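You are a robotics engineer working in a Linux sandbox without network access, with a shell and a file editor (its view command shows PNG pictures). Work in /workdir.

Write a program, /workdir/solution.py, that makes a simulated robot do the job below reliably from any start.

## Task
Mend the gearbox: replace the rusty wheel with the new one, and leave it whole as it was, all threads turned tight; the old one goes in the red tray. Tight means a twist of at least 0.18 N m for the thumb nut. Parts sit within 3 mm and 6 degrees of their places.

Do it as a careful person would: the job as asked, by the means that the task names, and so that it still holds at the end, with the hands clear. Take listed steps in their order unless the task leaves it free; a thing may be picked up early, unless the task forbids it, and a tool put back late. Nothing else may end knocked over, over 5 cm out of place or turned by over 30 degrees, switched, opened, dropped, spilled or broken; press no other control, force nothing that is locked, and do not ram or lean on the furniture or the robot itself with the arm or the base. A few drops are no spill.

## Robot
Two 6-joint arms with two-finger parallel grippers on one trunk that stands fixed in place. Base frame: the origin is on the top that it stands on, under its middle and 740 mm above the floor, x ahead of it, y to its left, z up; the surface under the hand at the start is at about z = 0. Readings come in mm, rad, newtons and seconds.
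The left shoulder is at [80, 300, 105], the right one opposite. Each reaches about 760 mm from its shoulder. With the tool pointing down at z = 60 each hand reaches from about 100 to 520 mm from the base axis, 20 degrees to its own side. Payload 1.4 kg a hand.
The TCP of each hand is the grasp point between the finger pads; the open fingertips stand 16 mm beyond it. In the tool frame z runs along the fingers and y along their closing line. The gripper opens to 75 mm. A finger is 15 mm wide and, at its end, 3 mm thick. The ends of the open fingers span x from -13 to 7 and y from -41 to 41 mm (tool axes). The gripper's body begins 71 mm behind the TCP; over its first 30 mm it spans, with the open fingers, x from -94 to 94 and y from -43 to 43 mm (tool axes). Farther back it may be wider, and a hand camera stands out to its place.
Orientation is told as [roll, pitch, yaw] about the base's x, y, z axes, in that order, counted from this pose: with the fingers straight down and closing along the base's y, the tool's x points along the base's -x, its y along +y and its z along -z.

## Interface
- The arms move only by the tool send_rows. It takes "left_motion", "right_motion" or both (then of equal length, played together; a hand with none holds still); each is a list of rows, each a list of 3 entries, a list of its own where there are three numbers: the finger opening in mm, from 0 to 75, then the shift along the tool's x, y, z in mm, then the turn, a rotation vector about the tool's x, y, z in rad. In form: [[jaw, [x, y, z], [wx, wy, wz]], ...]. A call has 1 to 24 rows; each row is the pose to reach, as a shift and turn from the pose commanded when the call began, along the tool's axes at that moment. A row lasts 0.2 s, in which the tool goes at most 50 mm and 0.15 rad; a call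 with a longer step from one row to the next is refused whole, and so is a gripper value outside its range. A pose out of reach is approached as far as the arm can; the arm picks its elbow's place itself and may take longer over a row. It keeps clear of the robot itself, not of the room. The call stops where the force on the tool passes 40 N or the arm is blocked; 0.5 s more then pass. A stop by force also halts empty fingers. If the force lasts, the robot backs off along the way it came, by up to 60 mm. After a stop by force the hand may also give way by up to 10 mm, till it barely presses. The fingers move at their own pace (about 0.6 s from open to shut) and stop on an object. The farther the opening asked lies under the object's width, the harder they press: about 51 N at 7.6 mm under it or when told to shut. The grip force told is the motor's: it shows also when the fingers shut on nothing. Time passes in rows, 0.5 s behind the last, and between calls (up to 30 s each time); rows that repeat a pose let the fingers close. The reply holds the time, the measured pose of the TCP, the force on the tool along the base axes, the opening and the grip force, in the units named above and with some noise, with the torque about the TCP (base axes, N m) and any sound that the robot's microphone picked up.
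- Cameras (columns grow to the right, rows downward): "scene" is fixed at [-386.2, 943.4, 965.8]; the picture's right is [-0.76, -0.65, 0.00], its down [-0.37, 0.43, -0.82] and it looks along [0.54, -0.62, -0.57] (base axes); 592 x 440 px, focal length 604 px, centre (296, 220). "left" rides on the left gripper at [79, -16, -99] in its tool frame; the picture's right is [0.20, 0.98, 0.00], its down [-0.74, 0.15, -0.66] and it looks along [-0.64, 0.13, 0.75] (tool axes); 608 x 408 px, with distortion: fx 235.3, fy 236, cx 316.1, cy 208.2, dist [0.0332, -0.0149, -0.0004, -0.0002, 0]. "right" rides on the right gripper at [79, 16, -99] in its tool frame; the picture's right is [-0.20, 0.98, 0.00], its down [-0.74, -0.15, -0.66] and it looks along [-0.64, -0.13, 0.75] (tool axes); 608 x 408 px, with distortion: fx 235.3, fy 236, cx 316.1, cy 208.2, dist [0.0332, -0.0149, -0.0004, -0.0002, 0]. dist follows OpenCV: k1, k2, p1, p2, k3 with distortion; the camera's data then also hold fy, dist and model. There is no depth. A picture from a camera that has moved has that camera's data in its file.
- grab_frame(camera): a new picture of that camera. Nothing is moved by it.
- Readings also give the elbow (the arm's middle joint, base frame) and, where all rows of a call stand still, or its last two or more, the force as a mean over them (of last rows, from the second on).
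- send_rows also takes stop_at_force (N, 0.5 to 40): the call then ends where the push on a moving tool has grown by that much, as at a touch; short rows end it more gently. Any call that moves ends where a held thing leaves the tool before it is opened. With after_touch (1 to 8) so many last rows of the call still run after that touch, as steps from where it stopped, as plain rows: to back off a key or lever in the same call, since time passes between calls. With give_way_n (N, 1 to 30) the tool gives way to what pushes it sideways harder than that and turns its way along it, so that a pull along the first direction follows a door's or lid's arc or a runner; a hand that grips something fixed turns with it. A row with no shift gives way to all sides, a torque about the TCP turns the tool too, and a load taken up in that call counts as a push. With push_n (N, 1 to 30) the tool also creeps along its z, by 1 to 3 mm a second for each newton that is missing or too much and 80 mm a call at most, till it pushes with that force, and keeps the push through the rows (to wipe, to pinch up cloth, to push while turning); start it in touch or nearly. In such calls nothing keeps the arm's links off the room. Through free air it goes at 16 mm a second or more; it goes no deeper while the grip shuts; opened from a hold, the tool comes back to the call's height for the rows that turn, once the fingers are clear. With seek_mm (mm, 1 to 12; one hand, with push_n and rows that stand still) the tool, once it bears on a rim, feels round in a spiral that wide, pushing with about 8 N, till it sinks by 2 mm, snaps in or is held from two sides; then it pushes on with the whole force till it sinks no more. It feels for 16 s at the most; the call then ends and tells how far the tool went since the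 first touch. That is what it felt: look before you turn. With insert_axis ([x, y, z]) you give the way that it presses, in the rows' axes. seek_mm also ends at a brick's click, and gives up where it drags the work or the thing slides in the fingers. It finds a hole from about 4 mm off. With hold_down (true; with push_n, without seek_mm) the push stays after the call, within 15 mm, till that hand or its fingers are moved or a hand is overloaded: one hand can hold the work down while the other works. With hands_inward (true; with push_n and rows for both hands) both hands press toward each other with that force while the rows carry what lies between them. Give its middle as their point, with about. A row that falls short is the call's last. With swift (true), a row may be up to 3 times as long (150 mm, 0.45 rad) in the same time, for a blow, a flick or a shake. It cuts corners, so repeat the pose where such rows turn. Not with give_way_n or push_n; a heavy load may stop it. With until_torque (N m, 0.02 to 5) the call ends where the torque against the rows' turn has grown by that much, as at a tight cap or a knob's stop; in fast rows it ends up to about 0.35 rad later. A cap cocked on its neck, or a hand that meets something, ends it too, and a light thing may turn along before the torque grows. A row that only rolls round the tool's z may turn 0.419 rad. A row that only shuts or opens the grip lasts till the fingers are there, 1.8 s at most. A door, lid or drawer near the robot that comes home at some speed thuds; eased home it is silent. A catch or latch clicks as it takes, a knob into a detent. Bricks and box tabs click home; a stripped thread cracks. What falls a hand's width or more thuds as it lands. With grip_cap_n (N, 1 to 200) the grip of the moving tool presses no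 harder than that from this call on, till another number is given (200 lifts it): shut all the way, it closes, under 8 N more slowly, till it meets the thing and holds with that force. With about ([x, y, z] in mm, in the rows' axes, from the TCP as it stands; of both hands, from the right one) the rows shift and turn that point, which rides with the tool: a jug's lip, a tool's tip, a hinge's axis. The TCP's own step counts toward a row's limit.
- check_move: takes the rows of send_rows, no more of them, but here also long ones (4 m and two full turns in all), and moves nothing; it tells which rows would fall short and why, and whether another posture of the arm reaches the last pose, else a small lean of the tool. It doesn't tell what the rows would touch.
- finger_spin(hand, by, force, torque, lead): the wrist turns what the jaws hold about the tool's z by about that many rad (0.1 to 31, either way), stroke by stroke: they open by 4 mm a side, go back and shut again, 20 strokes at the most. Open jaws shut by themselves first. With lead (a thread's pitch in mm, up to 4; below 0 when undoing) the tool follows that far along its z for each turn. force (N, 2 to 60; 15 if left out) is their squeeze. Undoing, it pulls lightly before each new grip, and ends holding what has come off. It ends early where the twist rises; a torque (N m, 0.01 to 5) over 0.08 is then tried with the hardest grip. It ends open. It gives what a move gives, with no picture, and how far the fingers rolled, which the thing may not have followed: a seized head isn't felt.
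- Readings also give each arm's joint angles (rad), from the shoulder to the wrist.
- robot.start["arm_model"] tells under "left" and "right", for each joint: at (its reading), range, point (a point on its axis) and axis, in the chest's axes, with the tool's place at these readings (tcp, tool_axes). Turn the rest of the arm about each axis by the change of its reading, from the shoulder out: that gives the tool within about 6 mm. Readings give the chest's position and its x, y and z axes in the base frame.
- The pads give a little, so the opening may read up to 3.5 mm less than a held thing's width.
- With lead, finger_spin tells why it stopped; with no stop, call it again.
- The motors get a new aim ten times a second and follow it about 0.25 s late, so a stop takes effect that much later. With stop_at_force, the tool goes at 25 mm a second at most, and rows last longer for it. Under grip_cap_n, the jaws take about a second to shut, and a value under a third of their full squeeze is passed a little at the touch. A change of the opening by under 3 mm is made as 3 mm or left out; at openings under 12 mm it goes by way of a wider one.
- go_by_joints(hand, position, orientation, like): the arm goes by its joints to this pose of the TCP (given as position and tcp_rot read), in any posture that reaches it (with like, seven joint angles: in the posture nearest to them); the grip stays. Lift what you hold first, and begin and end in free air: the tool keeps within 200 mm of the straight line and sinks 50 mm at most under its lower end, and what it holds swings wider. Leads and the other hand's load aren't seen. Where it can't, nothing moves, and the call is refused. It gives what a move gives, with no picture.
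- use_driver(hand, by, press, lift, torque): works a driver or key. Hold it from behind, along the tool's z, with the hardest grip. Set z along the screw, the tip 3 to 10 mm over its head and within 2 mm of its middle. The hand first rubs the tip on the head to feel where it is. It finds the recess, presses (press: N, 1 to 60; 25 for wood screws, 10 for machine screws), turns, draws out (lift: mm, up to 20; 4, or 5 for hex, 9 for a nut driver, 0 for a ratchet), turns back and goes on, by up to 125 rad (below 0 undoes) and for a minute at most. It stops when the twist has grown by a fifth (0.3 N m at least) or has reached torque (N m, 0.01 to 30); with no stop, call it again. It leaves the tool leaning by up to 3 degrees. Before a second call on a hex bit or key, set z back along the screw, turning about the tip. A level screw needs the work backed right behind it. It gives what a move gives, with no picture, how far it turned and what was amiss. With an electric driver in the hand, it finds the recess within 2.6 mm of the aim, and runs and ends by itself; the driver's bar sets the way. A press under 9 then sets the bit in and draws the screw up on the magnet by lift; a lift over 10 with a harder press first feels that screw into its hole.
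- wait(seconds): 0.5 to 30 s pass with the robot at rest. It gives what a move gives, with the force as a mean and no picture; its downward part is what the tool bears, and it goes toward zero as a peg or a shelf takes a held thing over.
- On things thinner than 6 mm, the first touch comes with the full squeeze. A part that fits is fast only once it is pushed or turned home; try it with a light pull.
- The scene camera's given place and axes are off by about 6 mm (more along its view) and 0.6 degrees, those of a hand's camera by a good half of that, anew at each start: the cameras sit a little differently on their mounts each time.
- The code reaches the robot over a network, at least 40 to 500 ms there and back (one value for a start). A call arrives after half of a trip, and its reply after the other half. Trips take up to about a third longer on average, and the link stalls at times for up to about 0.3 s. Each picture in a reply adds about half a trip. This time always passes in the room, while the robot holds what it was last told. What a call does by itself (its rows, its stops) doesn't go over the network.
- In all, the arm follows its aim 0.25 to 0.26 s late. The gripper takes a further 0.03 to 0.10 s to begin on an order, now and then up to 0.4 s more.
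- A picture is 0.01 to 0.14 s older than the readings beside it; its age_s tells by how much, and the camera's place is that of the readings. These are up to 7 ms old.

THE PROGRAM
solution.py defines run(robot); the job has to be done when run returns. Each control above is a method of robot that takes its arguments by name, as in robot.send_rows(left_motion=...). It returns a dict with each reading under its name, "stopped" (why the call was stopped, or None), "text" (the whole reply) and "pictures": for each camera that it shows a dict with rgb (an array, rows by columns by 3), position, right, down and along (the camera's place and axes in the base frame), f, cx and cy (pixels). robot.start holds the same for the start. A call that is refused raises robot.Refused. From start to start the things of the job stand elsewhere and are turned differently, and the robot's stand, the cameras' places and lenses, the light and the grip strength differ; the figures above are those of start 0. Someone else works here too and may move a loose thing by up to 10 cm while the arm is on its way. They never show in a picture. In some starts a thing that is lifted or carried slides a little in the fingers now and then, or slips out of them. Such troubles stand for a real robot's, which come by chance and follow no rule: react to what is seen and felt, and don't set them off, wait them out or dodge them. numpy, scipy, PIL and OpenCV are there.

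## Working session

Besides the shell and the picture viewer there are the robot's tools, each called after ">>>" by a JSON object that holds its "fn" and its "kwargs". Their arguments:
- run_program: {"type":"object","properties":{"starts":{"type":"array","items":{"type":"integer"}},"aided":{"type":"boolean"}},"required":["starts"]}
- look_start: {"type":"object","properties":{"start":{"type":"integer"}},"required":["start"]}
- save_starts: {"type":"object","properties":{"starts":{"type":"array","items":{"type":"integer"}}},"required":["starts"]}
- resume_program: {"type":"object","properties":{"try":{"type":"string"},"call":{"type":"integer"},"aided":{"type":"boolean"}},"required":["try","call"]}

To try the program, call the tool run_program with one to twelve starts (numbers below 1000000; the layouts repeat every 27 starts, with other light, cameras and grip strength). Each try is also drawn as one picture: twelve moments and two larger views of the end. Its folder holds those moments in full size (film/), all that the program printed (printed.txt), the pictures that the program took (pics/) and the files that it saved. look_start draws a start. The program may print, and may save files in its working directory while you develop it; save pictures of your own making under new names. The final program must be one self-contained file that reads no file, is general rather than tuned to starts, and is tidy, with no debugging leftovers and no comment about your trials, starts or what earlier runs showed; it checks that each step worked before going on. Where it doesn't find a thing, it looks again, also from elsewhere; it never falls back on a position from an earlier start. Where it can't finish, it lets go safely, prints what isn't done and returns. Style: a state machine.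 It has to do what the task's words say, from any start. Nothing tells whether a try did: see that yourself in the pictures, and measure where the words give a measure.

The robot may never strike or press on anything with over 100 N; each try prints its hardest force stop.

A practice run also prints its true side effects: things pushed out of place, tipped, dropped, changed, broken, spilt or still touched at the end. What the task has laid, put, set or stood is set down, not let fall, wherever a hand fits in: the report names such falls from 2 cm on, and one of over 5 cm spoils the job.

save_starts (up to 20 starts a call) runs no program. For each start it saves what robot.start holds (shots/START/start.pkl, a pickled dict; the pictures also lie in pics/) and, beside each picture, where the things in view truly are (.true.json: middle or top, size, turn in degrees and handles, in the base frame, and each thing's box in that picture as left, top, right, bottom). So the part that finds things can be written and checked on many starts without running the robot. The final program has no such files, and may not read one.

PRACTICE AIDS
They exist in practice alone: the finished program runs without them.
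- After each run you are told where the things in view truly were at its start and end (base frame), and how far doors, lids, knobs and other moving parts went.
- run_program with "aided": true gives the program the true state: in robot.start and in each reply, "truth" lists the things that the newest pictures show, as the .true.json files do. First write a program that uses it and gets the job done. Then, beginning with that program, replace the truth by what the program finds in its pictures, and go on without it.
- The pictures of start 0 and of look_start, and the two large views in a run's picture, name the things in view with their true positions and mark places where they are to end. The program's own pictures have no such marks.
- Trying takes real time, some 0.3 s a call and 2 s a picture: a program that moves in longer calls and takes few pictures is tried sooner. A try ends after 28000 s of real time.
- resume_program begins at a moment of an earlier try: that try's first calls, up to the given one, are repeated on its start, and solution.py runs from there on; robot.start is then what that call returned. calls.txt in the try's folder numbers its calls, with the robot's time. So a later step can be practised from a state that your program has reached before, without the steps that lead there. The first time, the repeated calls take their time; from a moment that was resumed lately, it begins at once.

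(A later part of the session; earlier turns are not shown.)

View /workdir/pics/m.png

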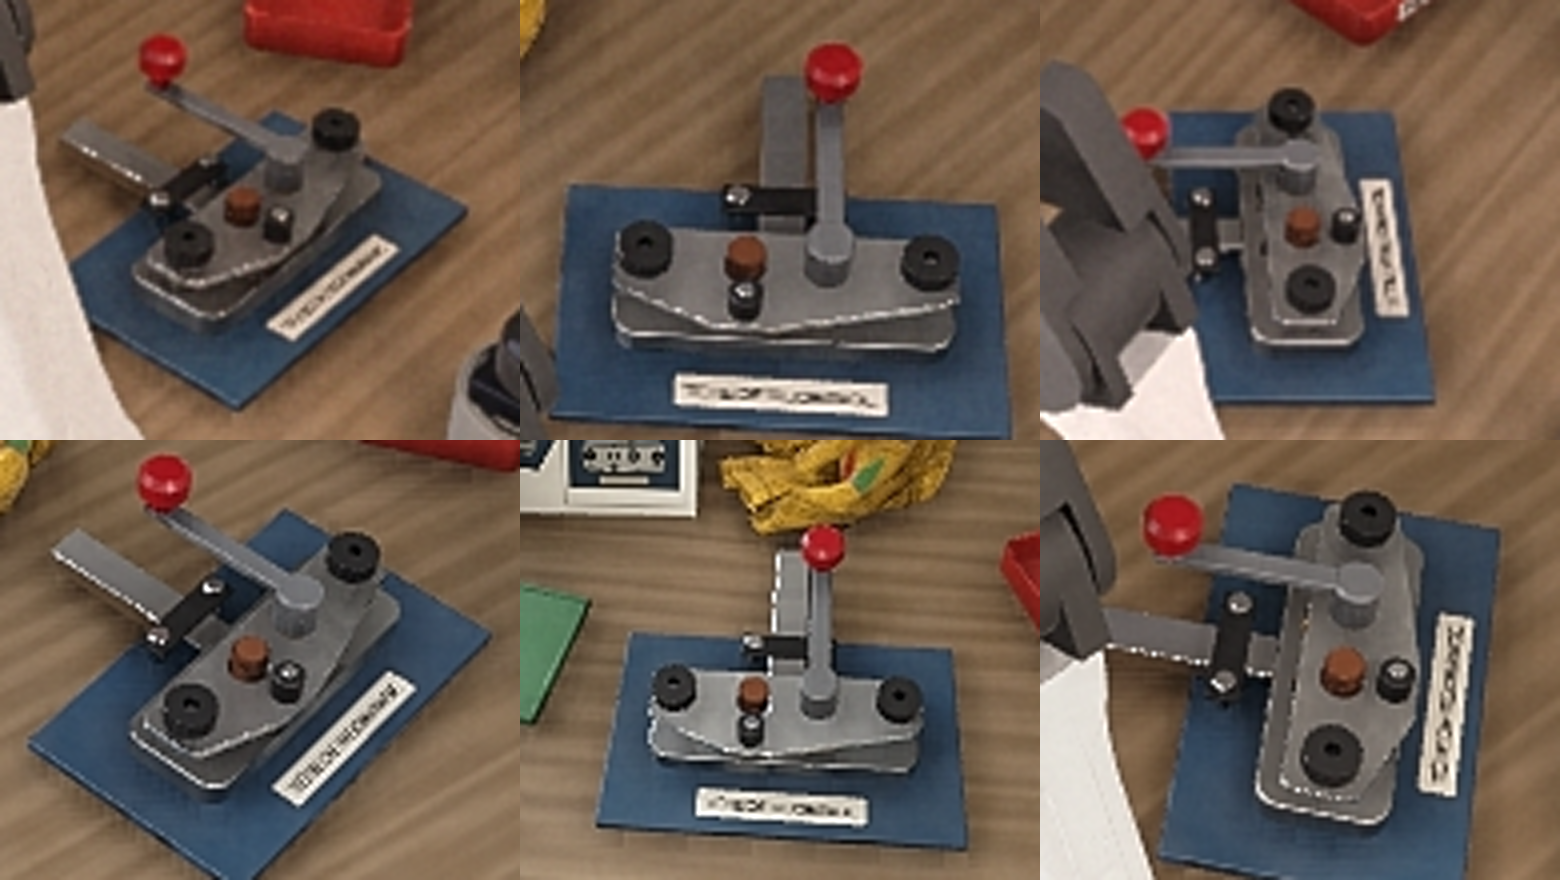

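View /workdir/pics/m2.png

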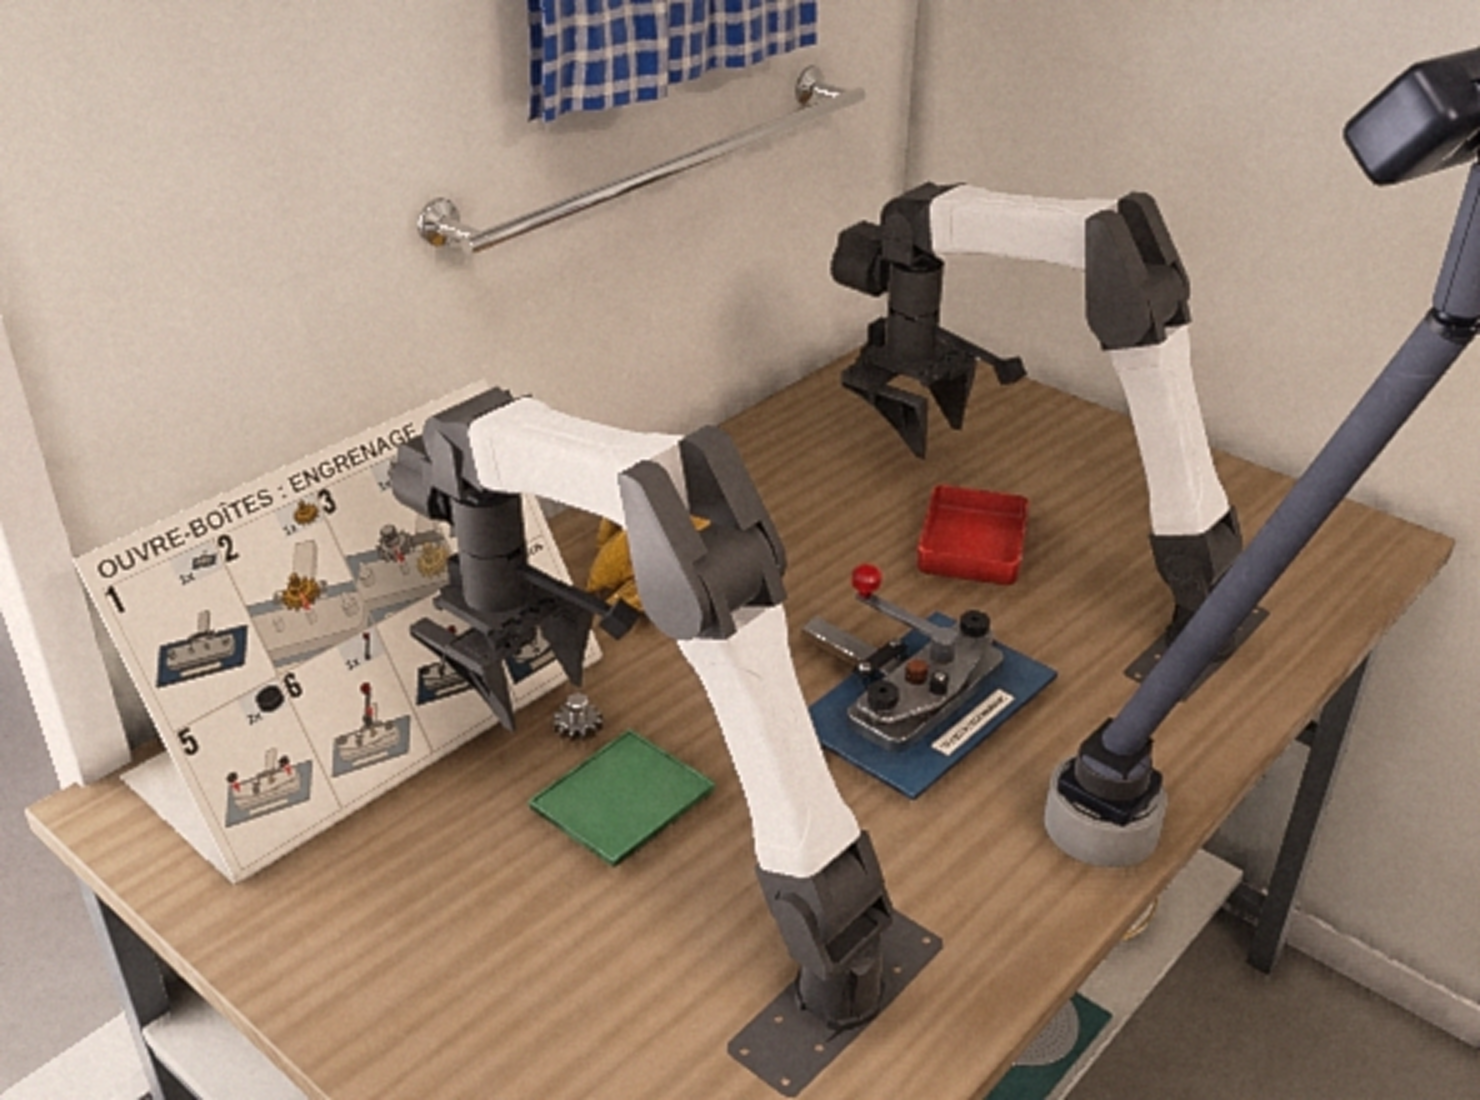

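```bash
mkdir -p /workdir/dev; cd /workdir; cat > dev/kin.py <<'E'
import numpy as np, pickle
from scipy.spatial.transform import Rotation as Rot
from scipy.optimize import least_squares
d=pickle.load(open('/workdir/shots/0/start.pkl','rb'))
AM=d['arm_model']
def fk(side,q):
    m=AM[side]; R=np.array(m['tool_axes']).T; p=np.array(m['tcp'],float)
    for i in range(6,-1,-1):
        a=np.array(m['axis'][i]); 
        if not a.any(): continue
        r=Rot.from_rotvec(a/np.linalg.norm(a)*(q[i]-m['at'][i])).as_matrix(); c=np.array(m['point'][i])
        p=c+r@(p-c); R=r@R
    return p+[0,0,105],R
R0=np.diag([-1.,1,-1])
def ik(side,p,R,q0=None):
    m=AM[side]; idx=[0,1,3,4,5,6]; rg=np.array(m['range'])[idx]
    def full(x):
        q=np.zeros(7); q[idx]=x; return q
    def f(x):
        pp,RR=fk(side,full(x)); return np.r_[pp-p,200*Rot.from_matrix(RR@R.T).as_rotvec()]
    x0=np.array(m['at'])[idx] if q0 is None else np.array(q0)[idx]
    r=least_squares(f,x0,bounds=(rg[:,0],rg[:,1]))
    return full(r.x),np.linalg.norm(r.fun)
if __name__=='__main__':
    for z in [20,60,100,140,180,220,260]:
        out=[]
        for r in range(100,520,20):
            q,e=ik('left',np.array([60.+r,300,z]),R0)
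            out.append(f"{r}:{'ok' if e<0.5 else int(e)}")
        print(z,' '.join(out))
    for r in [200,300,350,400,430]:
        print(r,ik('left',np.array([60.+r,300,60]),R0)[0].round(2))
E
python3 dev/kin.py
cat > dev/lib0.py <<'E'
import numpy as np, pickle, cv2, time, os
from scipy.spatial.transform import Rotation as Rot
np.set_printoptions(precision=2,suppress=True,linewidth=200)
R0=np.diag([-1.,1,-1])
def rot_of(rpy): return Rot.from_euler('xyz',rpy).as_matrix()@R0
def rpy_of(R): return Rot.from_matrix(R@R0).as_euler('xyz')
class Dev:
    def __init__(s,robot):
        s.r=robot; s.last=robot.start; s.log=[]
        s.cmd={h:[np.array(robot.start[h+'_position'],float),rot_of(robot.start[h+'_tcp_rot'])] for h in('left','right')}
        s.jaw={h:robot.start[h+'_opening'] for h in('left','right')}
        s.jaw={h:min(75,max(0,v)) for h,v in s.jaw.items()}
    def pose(s,h): return np.array(s.last[h+'_position'],float),rot_of(s.last[h+'_tcp_rot'])
    def show(s,h,tag=''):
        r=s.last; p,R=s.pose(h)
        print(tag,h,'t',r['time'],'pos',p,'err',p-s.cmd[h][0],'rerr',np.degrees(Rot.from_matrix(R@s.cmd[h][1].T).as_rotvec()),'F',r[h+'_force'],'M',r[h+'_moment'],'jaw',r[h+'_opening'],r[h+'_gripper_force'],'stop',r['stopped'])
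    def move(s,h,p=None,R=None,jaw=None,step=30,rstep=0.14,hold=1,**kw):
        p0,Ra=s.cmd[h]
        p=p0 if p is None else np.array(p,float); R=Ra if R is None else R
        if jaw is not None: s.jaw[h]=jaw
        d=Ra.T@(p-p0); w=Rot.from_matrix(Ra.T@R).as_rotvec()
        n=int(max(1,np.ceil(np.linalg.norm(d)/step),np.ceil(np.linalg.norm(w)/rstep)))
        if n+hold>24:
            f=(24-hold)/n*0.999
            s.move(h,p0+f*(p-p0),Ra@Rot.from_rotvec(w*f).as_matrix(),None,step,rstep,0,**kw)
            if s.last['stopped']: return s.last
            return s.move(h,p,R,None,step,rstep,hold,**kw)
        rows=[[float(s.jaw[h]),(d*min(1,(i+1)/n)).tolist(),(w*min(1,(i+1)/n)).tolist()] for i in range(n+hold)]
        s.last=s.r.send_rows(**{h+'_motion':rows},**kw)
        s.cmd[h]=[p,R]
        return s.last
    def snap(s,cam,tag):
        r=s.r.grab_frame(camera=cam)
        rec={k:v for k,v in s.last.items() if k!='pictures'}
        rec.update(r); rec['tag']=tag; rec['cam']=cam; rec['cmd']={h:[a.copy() for a in v] for h,v in s.cmd.items()}
        rec['pictures']={c:dict(p) for c,p in r['pictures'].items()}
        pickle.dump(rec,open(f'snap_{len(s.log):03d}_{tag}.pkl','wb')); s.log.append(tag)
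        return rec
def truth(r,name): return [t for t in (r['truth']['things'] if isinstance(r['truth'],dict) else r['truth']) if t['name']==name]
E
cat > dev/e1.py <<'E'
def run(robot):
    print(os.getcwd(), os.listdir('.'), os.path.exists('/workdir/dev'))
    D=Dev(robot)
    print(robot.start.keys()); print(type(robot.start['truth']))
    r=D.move('left',[330,300,170]); print(r['text']); print(r.keys(), r['pictures'].keys())
    D.show('left')
    D.move('left',[330,330,200],rot_of([0,-0.6,0])); D.show('left')
    r=D.snap('left','leaf'); print(r['text'])
    D.move('left',[400,330,200],rot_of([0,-0.6,0])); D.show('left')
    r=D.snap('left','leaf')
    D.move('left',[330,300,170],rot_of([0,0,0])); D.show('left')
    for yaw in [0,-0.8,-1.57]:
        D.move('left',[230,-10,150],rot_of([0,0,yaw])); D.show('left'); D.snap('left','box')
    D.snap('scene','sc')
    D.move('left',[215,43,100],rot_of([0,0,-1.57])); D.show('left'); D.snap('left','nut')
    D.move('left',[215,43,100],rot_of([0,0,0])); D.show('left'); D.snap('left','nut')
    D.move('left',[215,43,150],rot_of([0,0,0])); D.show('left')
    D.move('left',[330,300,170],rot_of([0,0,0])); D.show('left')
    for yaw in [0,0.8,1.57,2.4]:
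        D.move('right',[230,-50,150],rot_of([0,0,yaw])); D.show('right'); D.snap('right','box')
E
cat dev/lib0.py dev/e1.py > solution.py
```

```text
20 100:ok 120:ok 140:ok 160:ok 180:ok 200:ok 220:ok 240:ok 260:ok 280:ok 300:ok 320:ok 340:ok 360:ok 380:ok 400:ok 420:ok 440:ok 460:ok 480:8 500:20
60 100:ok 120:ok 140:ok 160:ok 180:ok 200:ok 220:ok 240:ok 260:ok 280:ok 300:ok 320:ok 340:ok 360:ok 380:ok 400:ok 420:ok 440:ok 460:8 480:18 500:29
100 100:ok 120:ok 140:ok 160:ok 180:ok 200:ok 220:ok 240:ok 260:ok 280:ok 300:ok 320:ok 340:ok 360:ok 380:ok 400:ok 420:3 440:12 460:21 480:31 500:41
140 100:ok 120:ok 140:ok 160:ok 180:ok 200:ok 220:ok 240:ok 260:ok 280:ok 300:ok 320:ok 340:ok 360:ok 380:5 400:12 420:20 440:28 460:36 480:45 500:55
180 100:23 120:16 140:10 160:5 180:2 200:0 220:ok 240:ok 260:1 280:3 300:6 320:10 340:14 360:19 380:25 400:31 420:38 440:45 460:53 480:61 500:70
220 100:54 120:47 140:40 160:35 180:32 200:29 220:27 240:27 260:27 280:29 300:31 320:33 340:37 360:41 380:46 400:51 420:57 440:64 460:71 480:79 500:87
260 100:83 120:76 140:69 160:64 180:60 200:57 220:55 240:53 260:53 280:54 300:55 320:57 340:60 360:63 380:67 400:72 420:77 440:83 460:90 480:97 500:105
200 [ 0.   -0.07  0.    2.16  1.06  1.57  0.  ]
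300 [0.   0.3  0.   1.74 1.1  1.57 0.  ]
350 [0.   0.49 0.   1.47 1.18 1.57 0.  ]
400 [0.   0.71 0.   1.12 1.31 1.57 0.  ]
430 [0.   0.88 0.   0.83 1.44 1.57 0.  ]
```

>>> {"fn": "run_program", "kwargs": {"starts": [0], "aided": true}}

```text
start 0: the program ran to its end; ended at 33 s after 27 calls; force stops 0; side effects: none; picture: runs/004_start0/film.png
truly, at the start (base frame, mm): gearbox housing middle [251.0, -32.0, 29.0], turned -91.0 degrees; new wheel middle [442.0, 218.0, 17.0], turned 31.0 degrees; gear cover middle [205.0, -31.0, 53.0], turned -91.0 degrees; thumb nut middle [215.0, 43.0, 55.0], turned -91.0 degrees; thumb nut middle [212.0, -105.0, 55.0], turned -91.0 degrees; crank middle [263.0, -54.0, 76.0], turned -76.0 degrees; rusty wheel middle [214.0, -10.0, 45.0], turned -91.0 degrees; scrap top [333.0, -290.0, 4.0], turned -62.0 degrees; red tray middle [333.0, -290.0, 16.0], turned -62.0 degrees; green parts tray middle [340.0, 260.0, 6.0], turned -90.0 degrees; opener leaflet middle [599.0, 339.0, 133.0], turned -91.0 degrees; yellow t-shirt middle [568.0, -33.0, 38.0], its own corners (two of the hem, then the upper outer ends) [[653.0, -44.0, 2.0], [563.0, -60.0, 2.0], [550.0, 67.0, 1.0], [625.0, -108.0, 2.0]], the middle of its top edge [479.0, 27.0, 1.0], 17% lying open
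truly, at the end (base frame, mm): gearbox housing middle [251.0, -32.0, 29.0], turned -91.0 degrees; new wheel middle [442.0, 218.0, 17.0], turned 31.0 degrees; gear cover middle [205.0, -31.0, 53.0], turned -91.0 degrees; thumb nut middle [215.0, 43.0, 55.0], turned -91.0 degrees; thumb nut middle [212.0, -105.0, 55.0], turned -91.0 degrees; crank middle [263.0, -54.0, 76.0], turned -76.0 degrees; rusty wheel middle [214.0, -10.0, 45.0], turned -91.0 degrees; green parts tray middle [340.0, 260.0, 6.0], turned -90.0 degrees; red tray middle [333.0, -290.0, 16.0], turned -62.0 degrees; yellow t-shirt middle [568.0, -33.0, 38.0], its own corners (two of the hem, then the upper outer ends) [[653.0, -44.0, 2.0], [563.0, -60.0, 2.0], [550.0, 67.0, 1.0], [625.0, -108.0, 2.0]], the middle of its top edge [479.0, 27.0, 1.0], 17% lying open
ft_elbow', 'right_position', 'right_tcp_rot', 'right_force', 'right_moment', 'right_opening', 'right_gripper_force', 'right_joint angles', 'right_elbow', "left joints allow a turn about the tool's z of", 'chest position', 'chest axes', 'truth', 'pictures']) dict_keys([])
 left t 1.4 pos [332.7 299.5 169.8] err [ 2.7 -0.5 -0.2] rerr [ 0.   -0.11  0.  ] F [2.4, -1.0, 1.6] M [0.01, 0.03, 0.02] jaw 74.9 0.1 stop None
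 left t 3.3 pos [329.6 330.4 200.6] err [-0.4  0.4  0.6] rerr [0.14 0.8  0.21] F [1.9, -0.9, 2.8] M [0.02, 0.07, 0.02] jaw 74.9 0.1 stop None
taken
 left t 5.0 pos [397.1 331.  198.1] err [-2.9  1.  -1.9] rerr [-0.28  0.29 -0.02] F [-4.8, -0.2, -4.7] M [-0.01, 0.02, -0.01] jaw 74.9 0.1 stop None
 left t 7.1 pos [329.7 302.5 169.8] err [-0.3  2.5 -0.2] rerr [-0.17  0.11 -0.11] F [-0.9, 0.6, -1.2] M [-0.01, -0.02, -0.03] jaw 74.9 0.1 stop None
 left t 10.2 pos [229.1 -10.1 150.3] err [-0.9 -0.1  0.3] rerr [-0.69  0.4  -0.23] F [-0.9, 2.7, -1.9] M [-0.09, 0.07, 0.01] jaw 74.9 0.1 stop None
 left t 12.5 pos [230.2  -8.5 149.2] err [ 0.2  1.5 -0.8] rerr [-0.57 -0.16  0.57] F [-0.2, -0.1, -1.1] M [0.02, 0.0, 0.01] jaw 74.9 0.1 stop None
 left t 13.6 pos [230.2  -8.4 149.2] err [ 0.2  1.6 -0.8] rerr [-0.6   0.07 44.69] F [0.5, 0.6, -0.6] M [0.03, 0.03, 0.03] jaw 74.9 0.1 stop None
 left t 15.6 pos [182.4  18.5  95.4] err [-32.6 -24.5  -4.6] rerr [-0.2   0.17 44.23] F [1.6, -1.7, 3.2] M [0.02, 0.02, -0.08] jaw 74.9 0.1 stop None
 left t 19.1 pos [182.1  16.8  97.3] err [-32.9 -26.2  -2.7] rerr [-0.15  0.07 43.77] F [0.8, -1.8, 0.9] M [0.02, -0.03, -0.02] jaw 74.9 0.2 stop None
 left t 20.6 pos [181.2  19.6 146.1] err [-33.8 -23.4  -3.9] rerr [ 0.33  0.13 43.89] F [0.6, 0.3, 0.1] M [0.01, 0.01, -0.01] jaw 74.9 0.0 stop None
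 left t 22.5 pos [134.  153.8 156. ] err [-196.  -146.2  -14. ] rerr [-0.38 -0.15 44.  ] F [-0.6, -2.2, 2.3] M [-0.01, 0.0, 0.07] jaw 74.9 0.0 stop None
 right t 25.5 pos [228.5 -50.4 149.2] err [-1.5 -0.4 -0.8] rerr [ 0.52  0.29 -0.06] F [-2.2, -2.1, -2.6] M [0.06, 0.01, 0.04] jaw 74.9 0.0 stop None
 right t 27.8 pos [230.2 -51.2 149.7] err [ 0.2 -1.2 -0.3] rerr [ 0.2  -0.04 -0.63] F [-0.9, -1.5, -1.9] M [0.01, -0.05, 0.0] jaw 74.9 0.0 stop None
 right t 30.3 pos [230.9 -49.2 149.3] err [ 0.9  0.8 -0.7] rerr [-0.29  0.23 -0.63] F [1.2, 1.7, 1.5] M [-0.03, 0.0, -0.03] jaw 74.9 0.1 stop None
 right t 32.7 pos [230.7 -48.8 149.7] err [ 0.7  1.2 -0.3] rerr [-0.08  0.08 -0.4 ] F [2.4, 4.8, 1.9] M [-0.01, 0.02, -0.05] jaw 74.9 0.1 stop None
```

```bash
cd /workdir/runs/004_start0; ls . pics film; head -c 3000 printed.txt; cat calls.txt | cut -c1-250
```

```text
.:
calls.txt
film
film.png
pics
printed.txt
snap_000_leaf.pkl
snap_001_leaf.pkl
snap_002_box.pkl
snap_003_box.pkl
snap_004_box.pkl
snap_005_sc.pkl
snap_006_nut.pkl
snap_007_nut.pkl
snap_008_box.pkl
snap_009_box.pkl
snap_010_box.pkl
snap_011_box.pkl
solution.py

film:
00_0s.png
01_5s.png
02_5s.png
03_10s.png
04_14s.png
05_14s.png
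06_19s.png
07_19s.png
08_25s.png
09_33s.png
10_33s.png
11_33s.png

pics:
000_left.json
000_left.png
000_right.json
000_right.png
000_scene.json
000_scene.png
003_left.json
003_left.png
006_left.json
006_left.png
010_left.json
010_left.png
012_left.json
012_left.png
014_left.json
014_left.png
015_scene.json
015_scene.png
017_left.json
017_left.png
020_left.json
020_left.png
025_right.json
025_right.png
027_right.json
027_right.png
029_right.json
029_right.png
032_right.json
032_right.png
/workdir/runs/004_start0 ['.link', 'solution.py', 'printed.txt', 'pics'] True
dict_keys(['stopped', 'text', 'time', 'left_position', 'left_tcp_rot', 'left_force', 'left_moment', 'left_opening', 'left_gripper_force', 'left_joint angles', 'left_elbow', 'right_position', 'right_tcp_rot', 'right_force', 'right_moment', 'right_opening', 'right_gripper_force', 'right_joint angles', 'right_elbow', 'chest position', 'chest axes', 'truth', 'pictures', 'arm_model'])
<class 'list'>
time: 1.4
left_position: [332.7, 299.5, 169.8]
left_tcp_rot: [-0.005, 0.012, 0.0]
left_force: [2.4, -1.0, 1.6]
left_moment: [0.01, 0.03, 0.02]
left_opening: 74.9
left_gripper_force: 0.1
left_joint angles: [0.0, 0.197, 0.0, 1.431, 1.525, 1.566, 0.0]
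left_elbow: [131.9, 300.0, 363.9]
right_position: [396.2, -296.7, 121.7]
right_tcp_rot: [0.004, 0.028, -0.007]
right_force: [-0.4, 0.6, 0.6]
right_moment: [0.0, 0.0, 0.01]
right_opening: 74.9
right_gripper_force: 0.0
right_joint angles: [0.007, 0.452, 0.0, 1.286, 1.431, 1.567, 0.014]
right_elbow: [194.9, -299.2, 343.1]
left joints allow a turn about the tool's z of: [2.094, -2.094]
chest position: [0.2, -0.2, 105.1]
chest axes: [[1.0, 0.0, 0.0], [0.0, 1.0, 0.0], [0.0, 0.0, 1.0]]
dict_keys(['stopped', 'text', 'time', 'left_position', 'left_tcp_rot', 'left_force', 'left_moment', 'left_opening', 'left_gripper_force', 'left_joint angles', 'left_elbow', 'right_position', 'right_tcp_rot', 'right_force', 'right_moment', 'right_opening', 'right_gripper_force', 'right_joint angles', 'right_elbow', "left joints allow a turn about the tool's z of", 'chest position', 'chest axes', 'truth', 'pictures']) dict_keys([])
 left t 1.4 pos [332.7 299.5 169.8] err [ 2.7 -0.5 -0.2] rerr [ 0.   -0.11  0.  ] F [2.4, -1.0, 1.6] M [0.01, 0.03, 0.02] jaw 74.9 0.1 stop None
 left t 3.3 pos [329.6 330.4 200.6] err [-0.4  0.4  0.6] rerr [0.14 0.8  0.21] F [1.9, -0.9, 2.8] M [0.02, 0.07, 0.02] jaw 74.9 0.1 stop None
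taken
 left t 5.0 pos [397.1 331.  198.1] err [-2.9  1.  -1.9] rerr [-0.28  0.29 -0.02] F [-4.8, -0.2, -4.7] M [-0.01, 0.02, -0.01] jaw 74.9 0.1 stop None
 left t 7.1 pos [329.7 302.5 169.8] err [-0.3  2.5 -0.2] rerr [-0.17  0.11 -0.11] F [-0.9, 0.6, -1.2] M [-0.01, -0.02, -0.03] jaw 74.9 0.1 stop None
 left t 10.2 pos [229.1 -10.1 150.3] err [-0.9 -0.1  0.3] rerr [-0.69  0.4  -0.23] F [-0.9, 2.7, -1.9] M [-0.09, 0.07, 0.01] jaw 74.9 0.1 stop None
 left t 12.5 pos [230.2  -8.5 149.2] err [ 0.2  1.5 -0.8] rerr [-0.57 -0.16  0.57] F [-0.2, -0.1, -1.1] M [0.02, 0.0, 0.01] jaw 74.9 0.1 stop None
 left t 13.6 pos [230.2  -8.4 149.2] err [ 0.2  1.6 -0.8] rerr [-0.6   0.07 44.69] F [0.5, 0.6, -0.6] M [0.03, 0.03, 0.03] jaw 74.9 0.1 stop None
 left t 15.6 pos [182.4  18.5  95.4] err [-32.6 -24.5  -4.6] rerr [-0.2   0.17 44.23] F [1.6, -1.7, 3.2] M [0.02, 0.02, -0.08] jaw 74.9 0.1 stop None
 left t 19.1 pos [182.1  16.8  97.3] err [-32.9 -26.2  -2.7] rerr [-0.15  0.07 43.77] F [0.8, -1.8, 0.9] M [0.02, -0.03, -0.02] jaw 74.9 0.2 stop None
 left t 20.6 pos [181.2 1 1.4 s send_rows
2 3.3 s send_rows
3 3.5 s grab_frame
4 5.0 s send_rows
5 5.2 s grab_frame
6 7.1 s send_rows
7 10.2 s send_rows
8 10.4 s grab_frame
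9 12.5 s send_rows
10 12.7 s grab_frame
11 13.6 s send_rows
12 13.8 s grab_frame
13 14.0 s grab_frame
14 15.6 s send_rows
15 15.7 s grab_frame
16 19.1 s send_rows
17 19.3 s grab_frame
18 20.6 s send_rows
19 22.5 s send_rows
20 25.5 s send_rows
21 25.6 s grab_frame
22 27.8 s send_rows
23 28.1 s grab_frame
24 30.3 s send_rows
25 30.4 s grab_frame
26 32.7 s send_rows
27 32.9 s grab_frame
```

View /workdir/runs/004_start0/film.png

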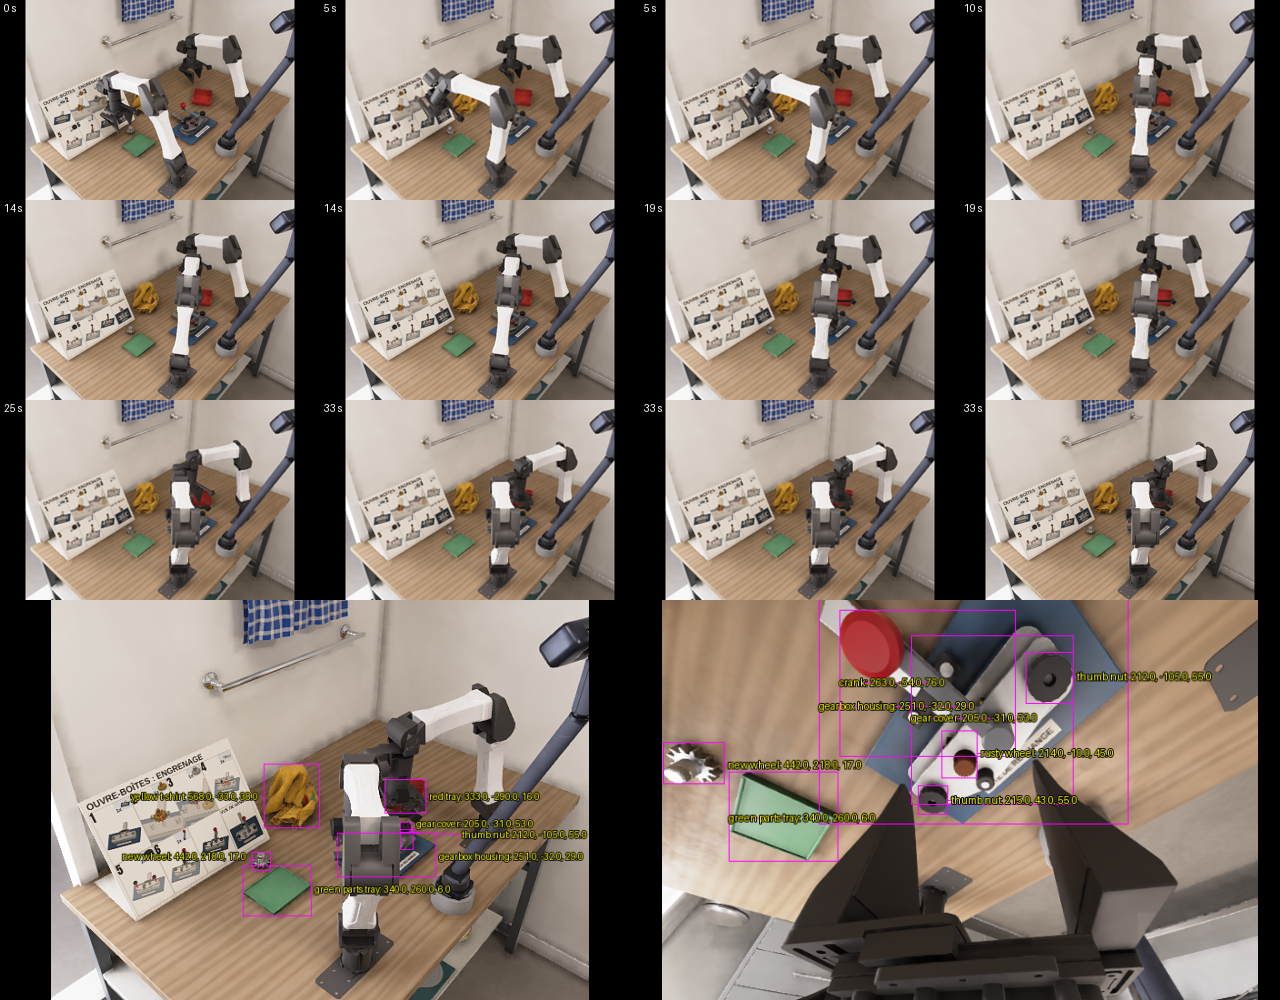

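```bash
cd /workdir; cat > dev/grid.py <<'E'
import sys,cv2,numpy as np
out=sys.argv[1]; sc=float(sys.argv[2]); nc=int(sys.argv[3]); fs=sys.argv[4:]
ims=[]
for f in fs:
    im=cv2.imread(f); im=cv2.resize(im,(int(608*sc),int(408*sc)),interpolation=cv2.INTER_CUBIC if sc>1 else cv2.INTER_AREA)
    cv2.putText(im,f.split('/')[-1],(5,15),0,0.5,(0,255,255),1); ims.append(im)
while len(ims)%nc: ims.append(ims[0]*0)
cv2.imwrite(out,np.vstack([np.hstack(ims[i:i+nc]) for i in range(0,len(ims),nc)]))
E
P=runs/004_start0/pics; python3 dev/grid.py pics/m.png 2.5 1 $P/006_left.png;  python3 dev/grid.py pics/m2.png 1.5 2 $P/010_left.png $P/012_left.png $P/025_right.png $P/029_right.png
```

```text
(no output)
```

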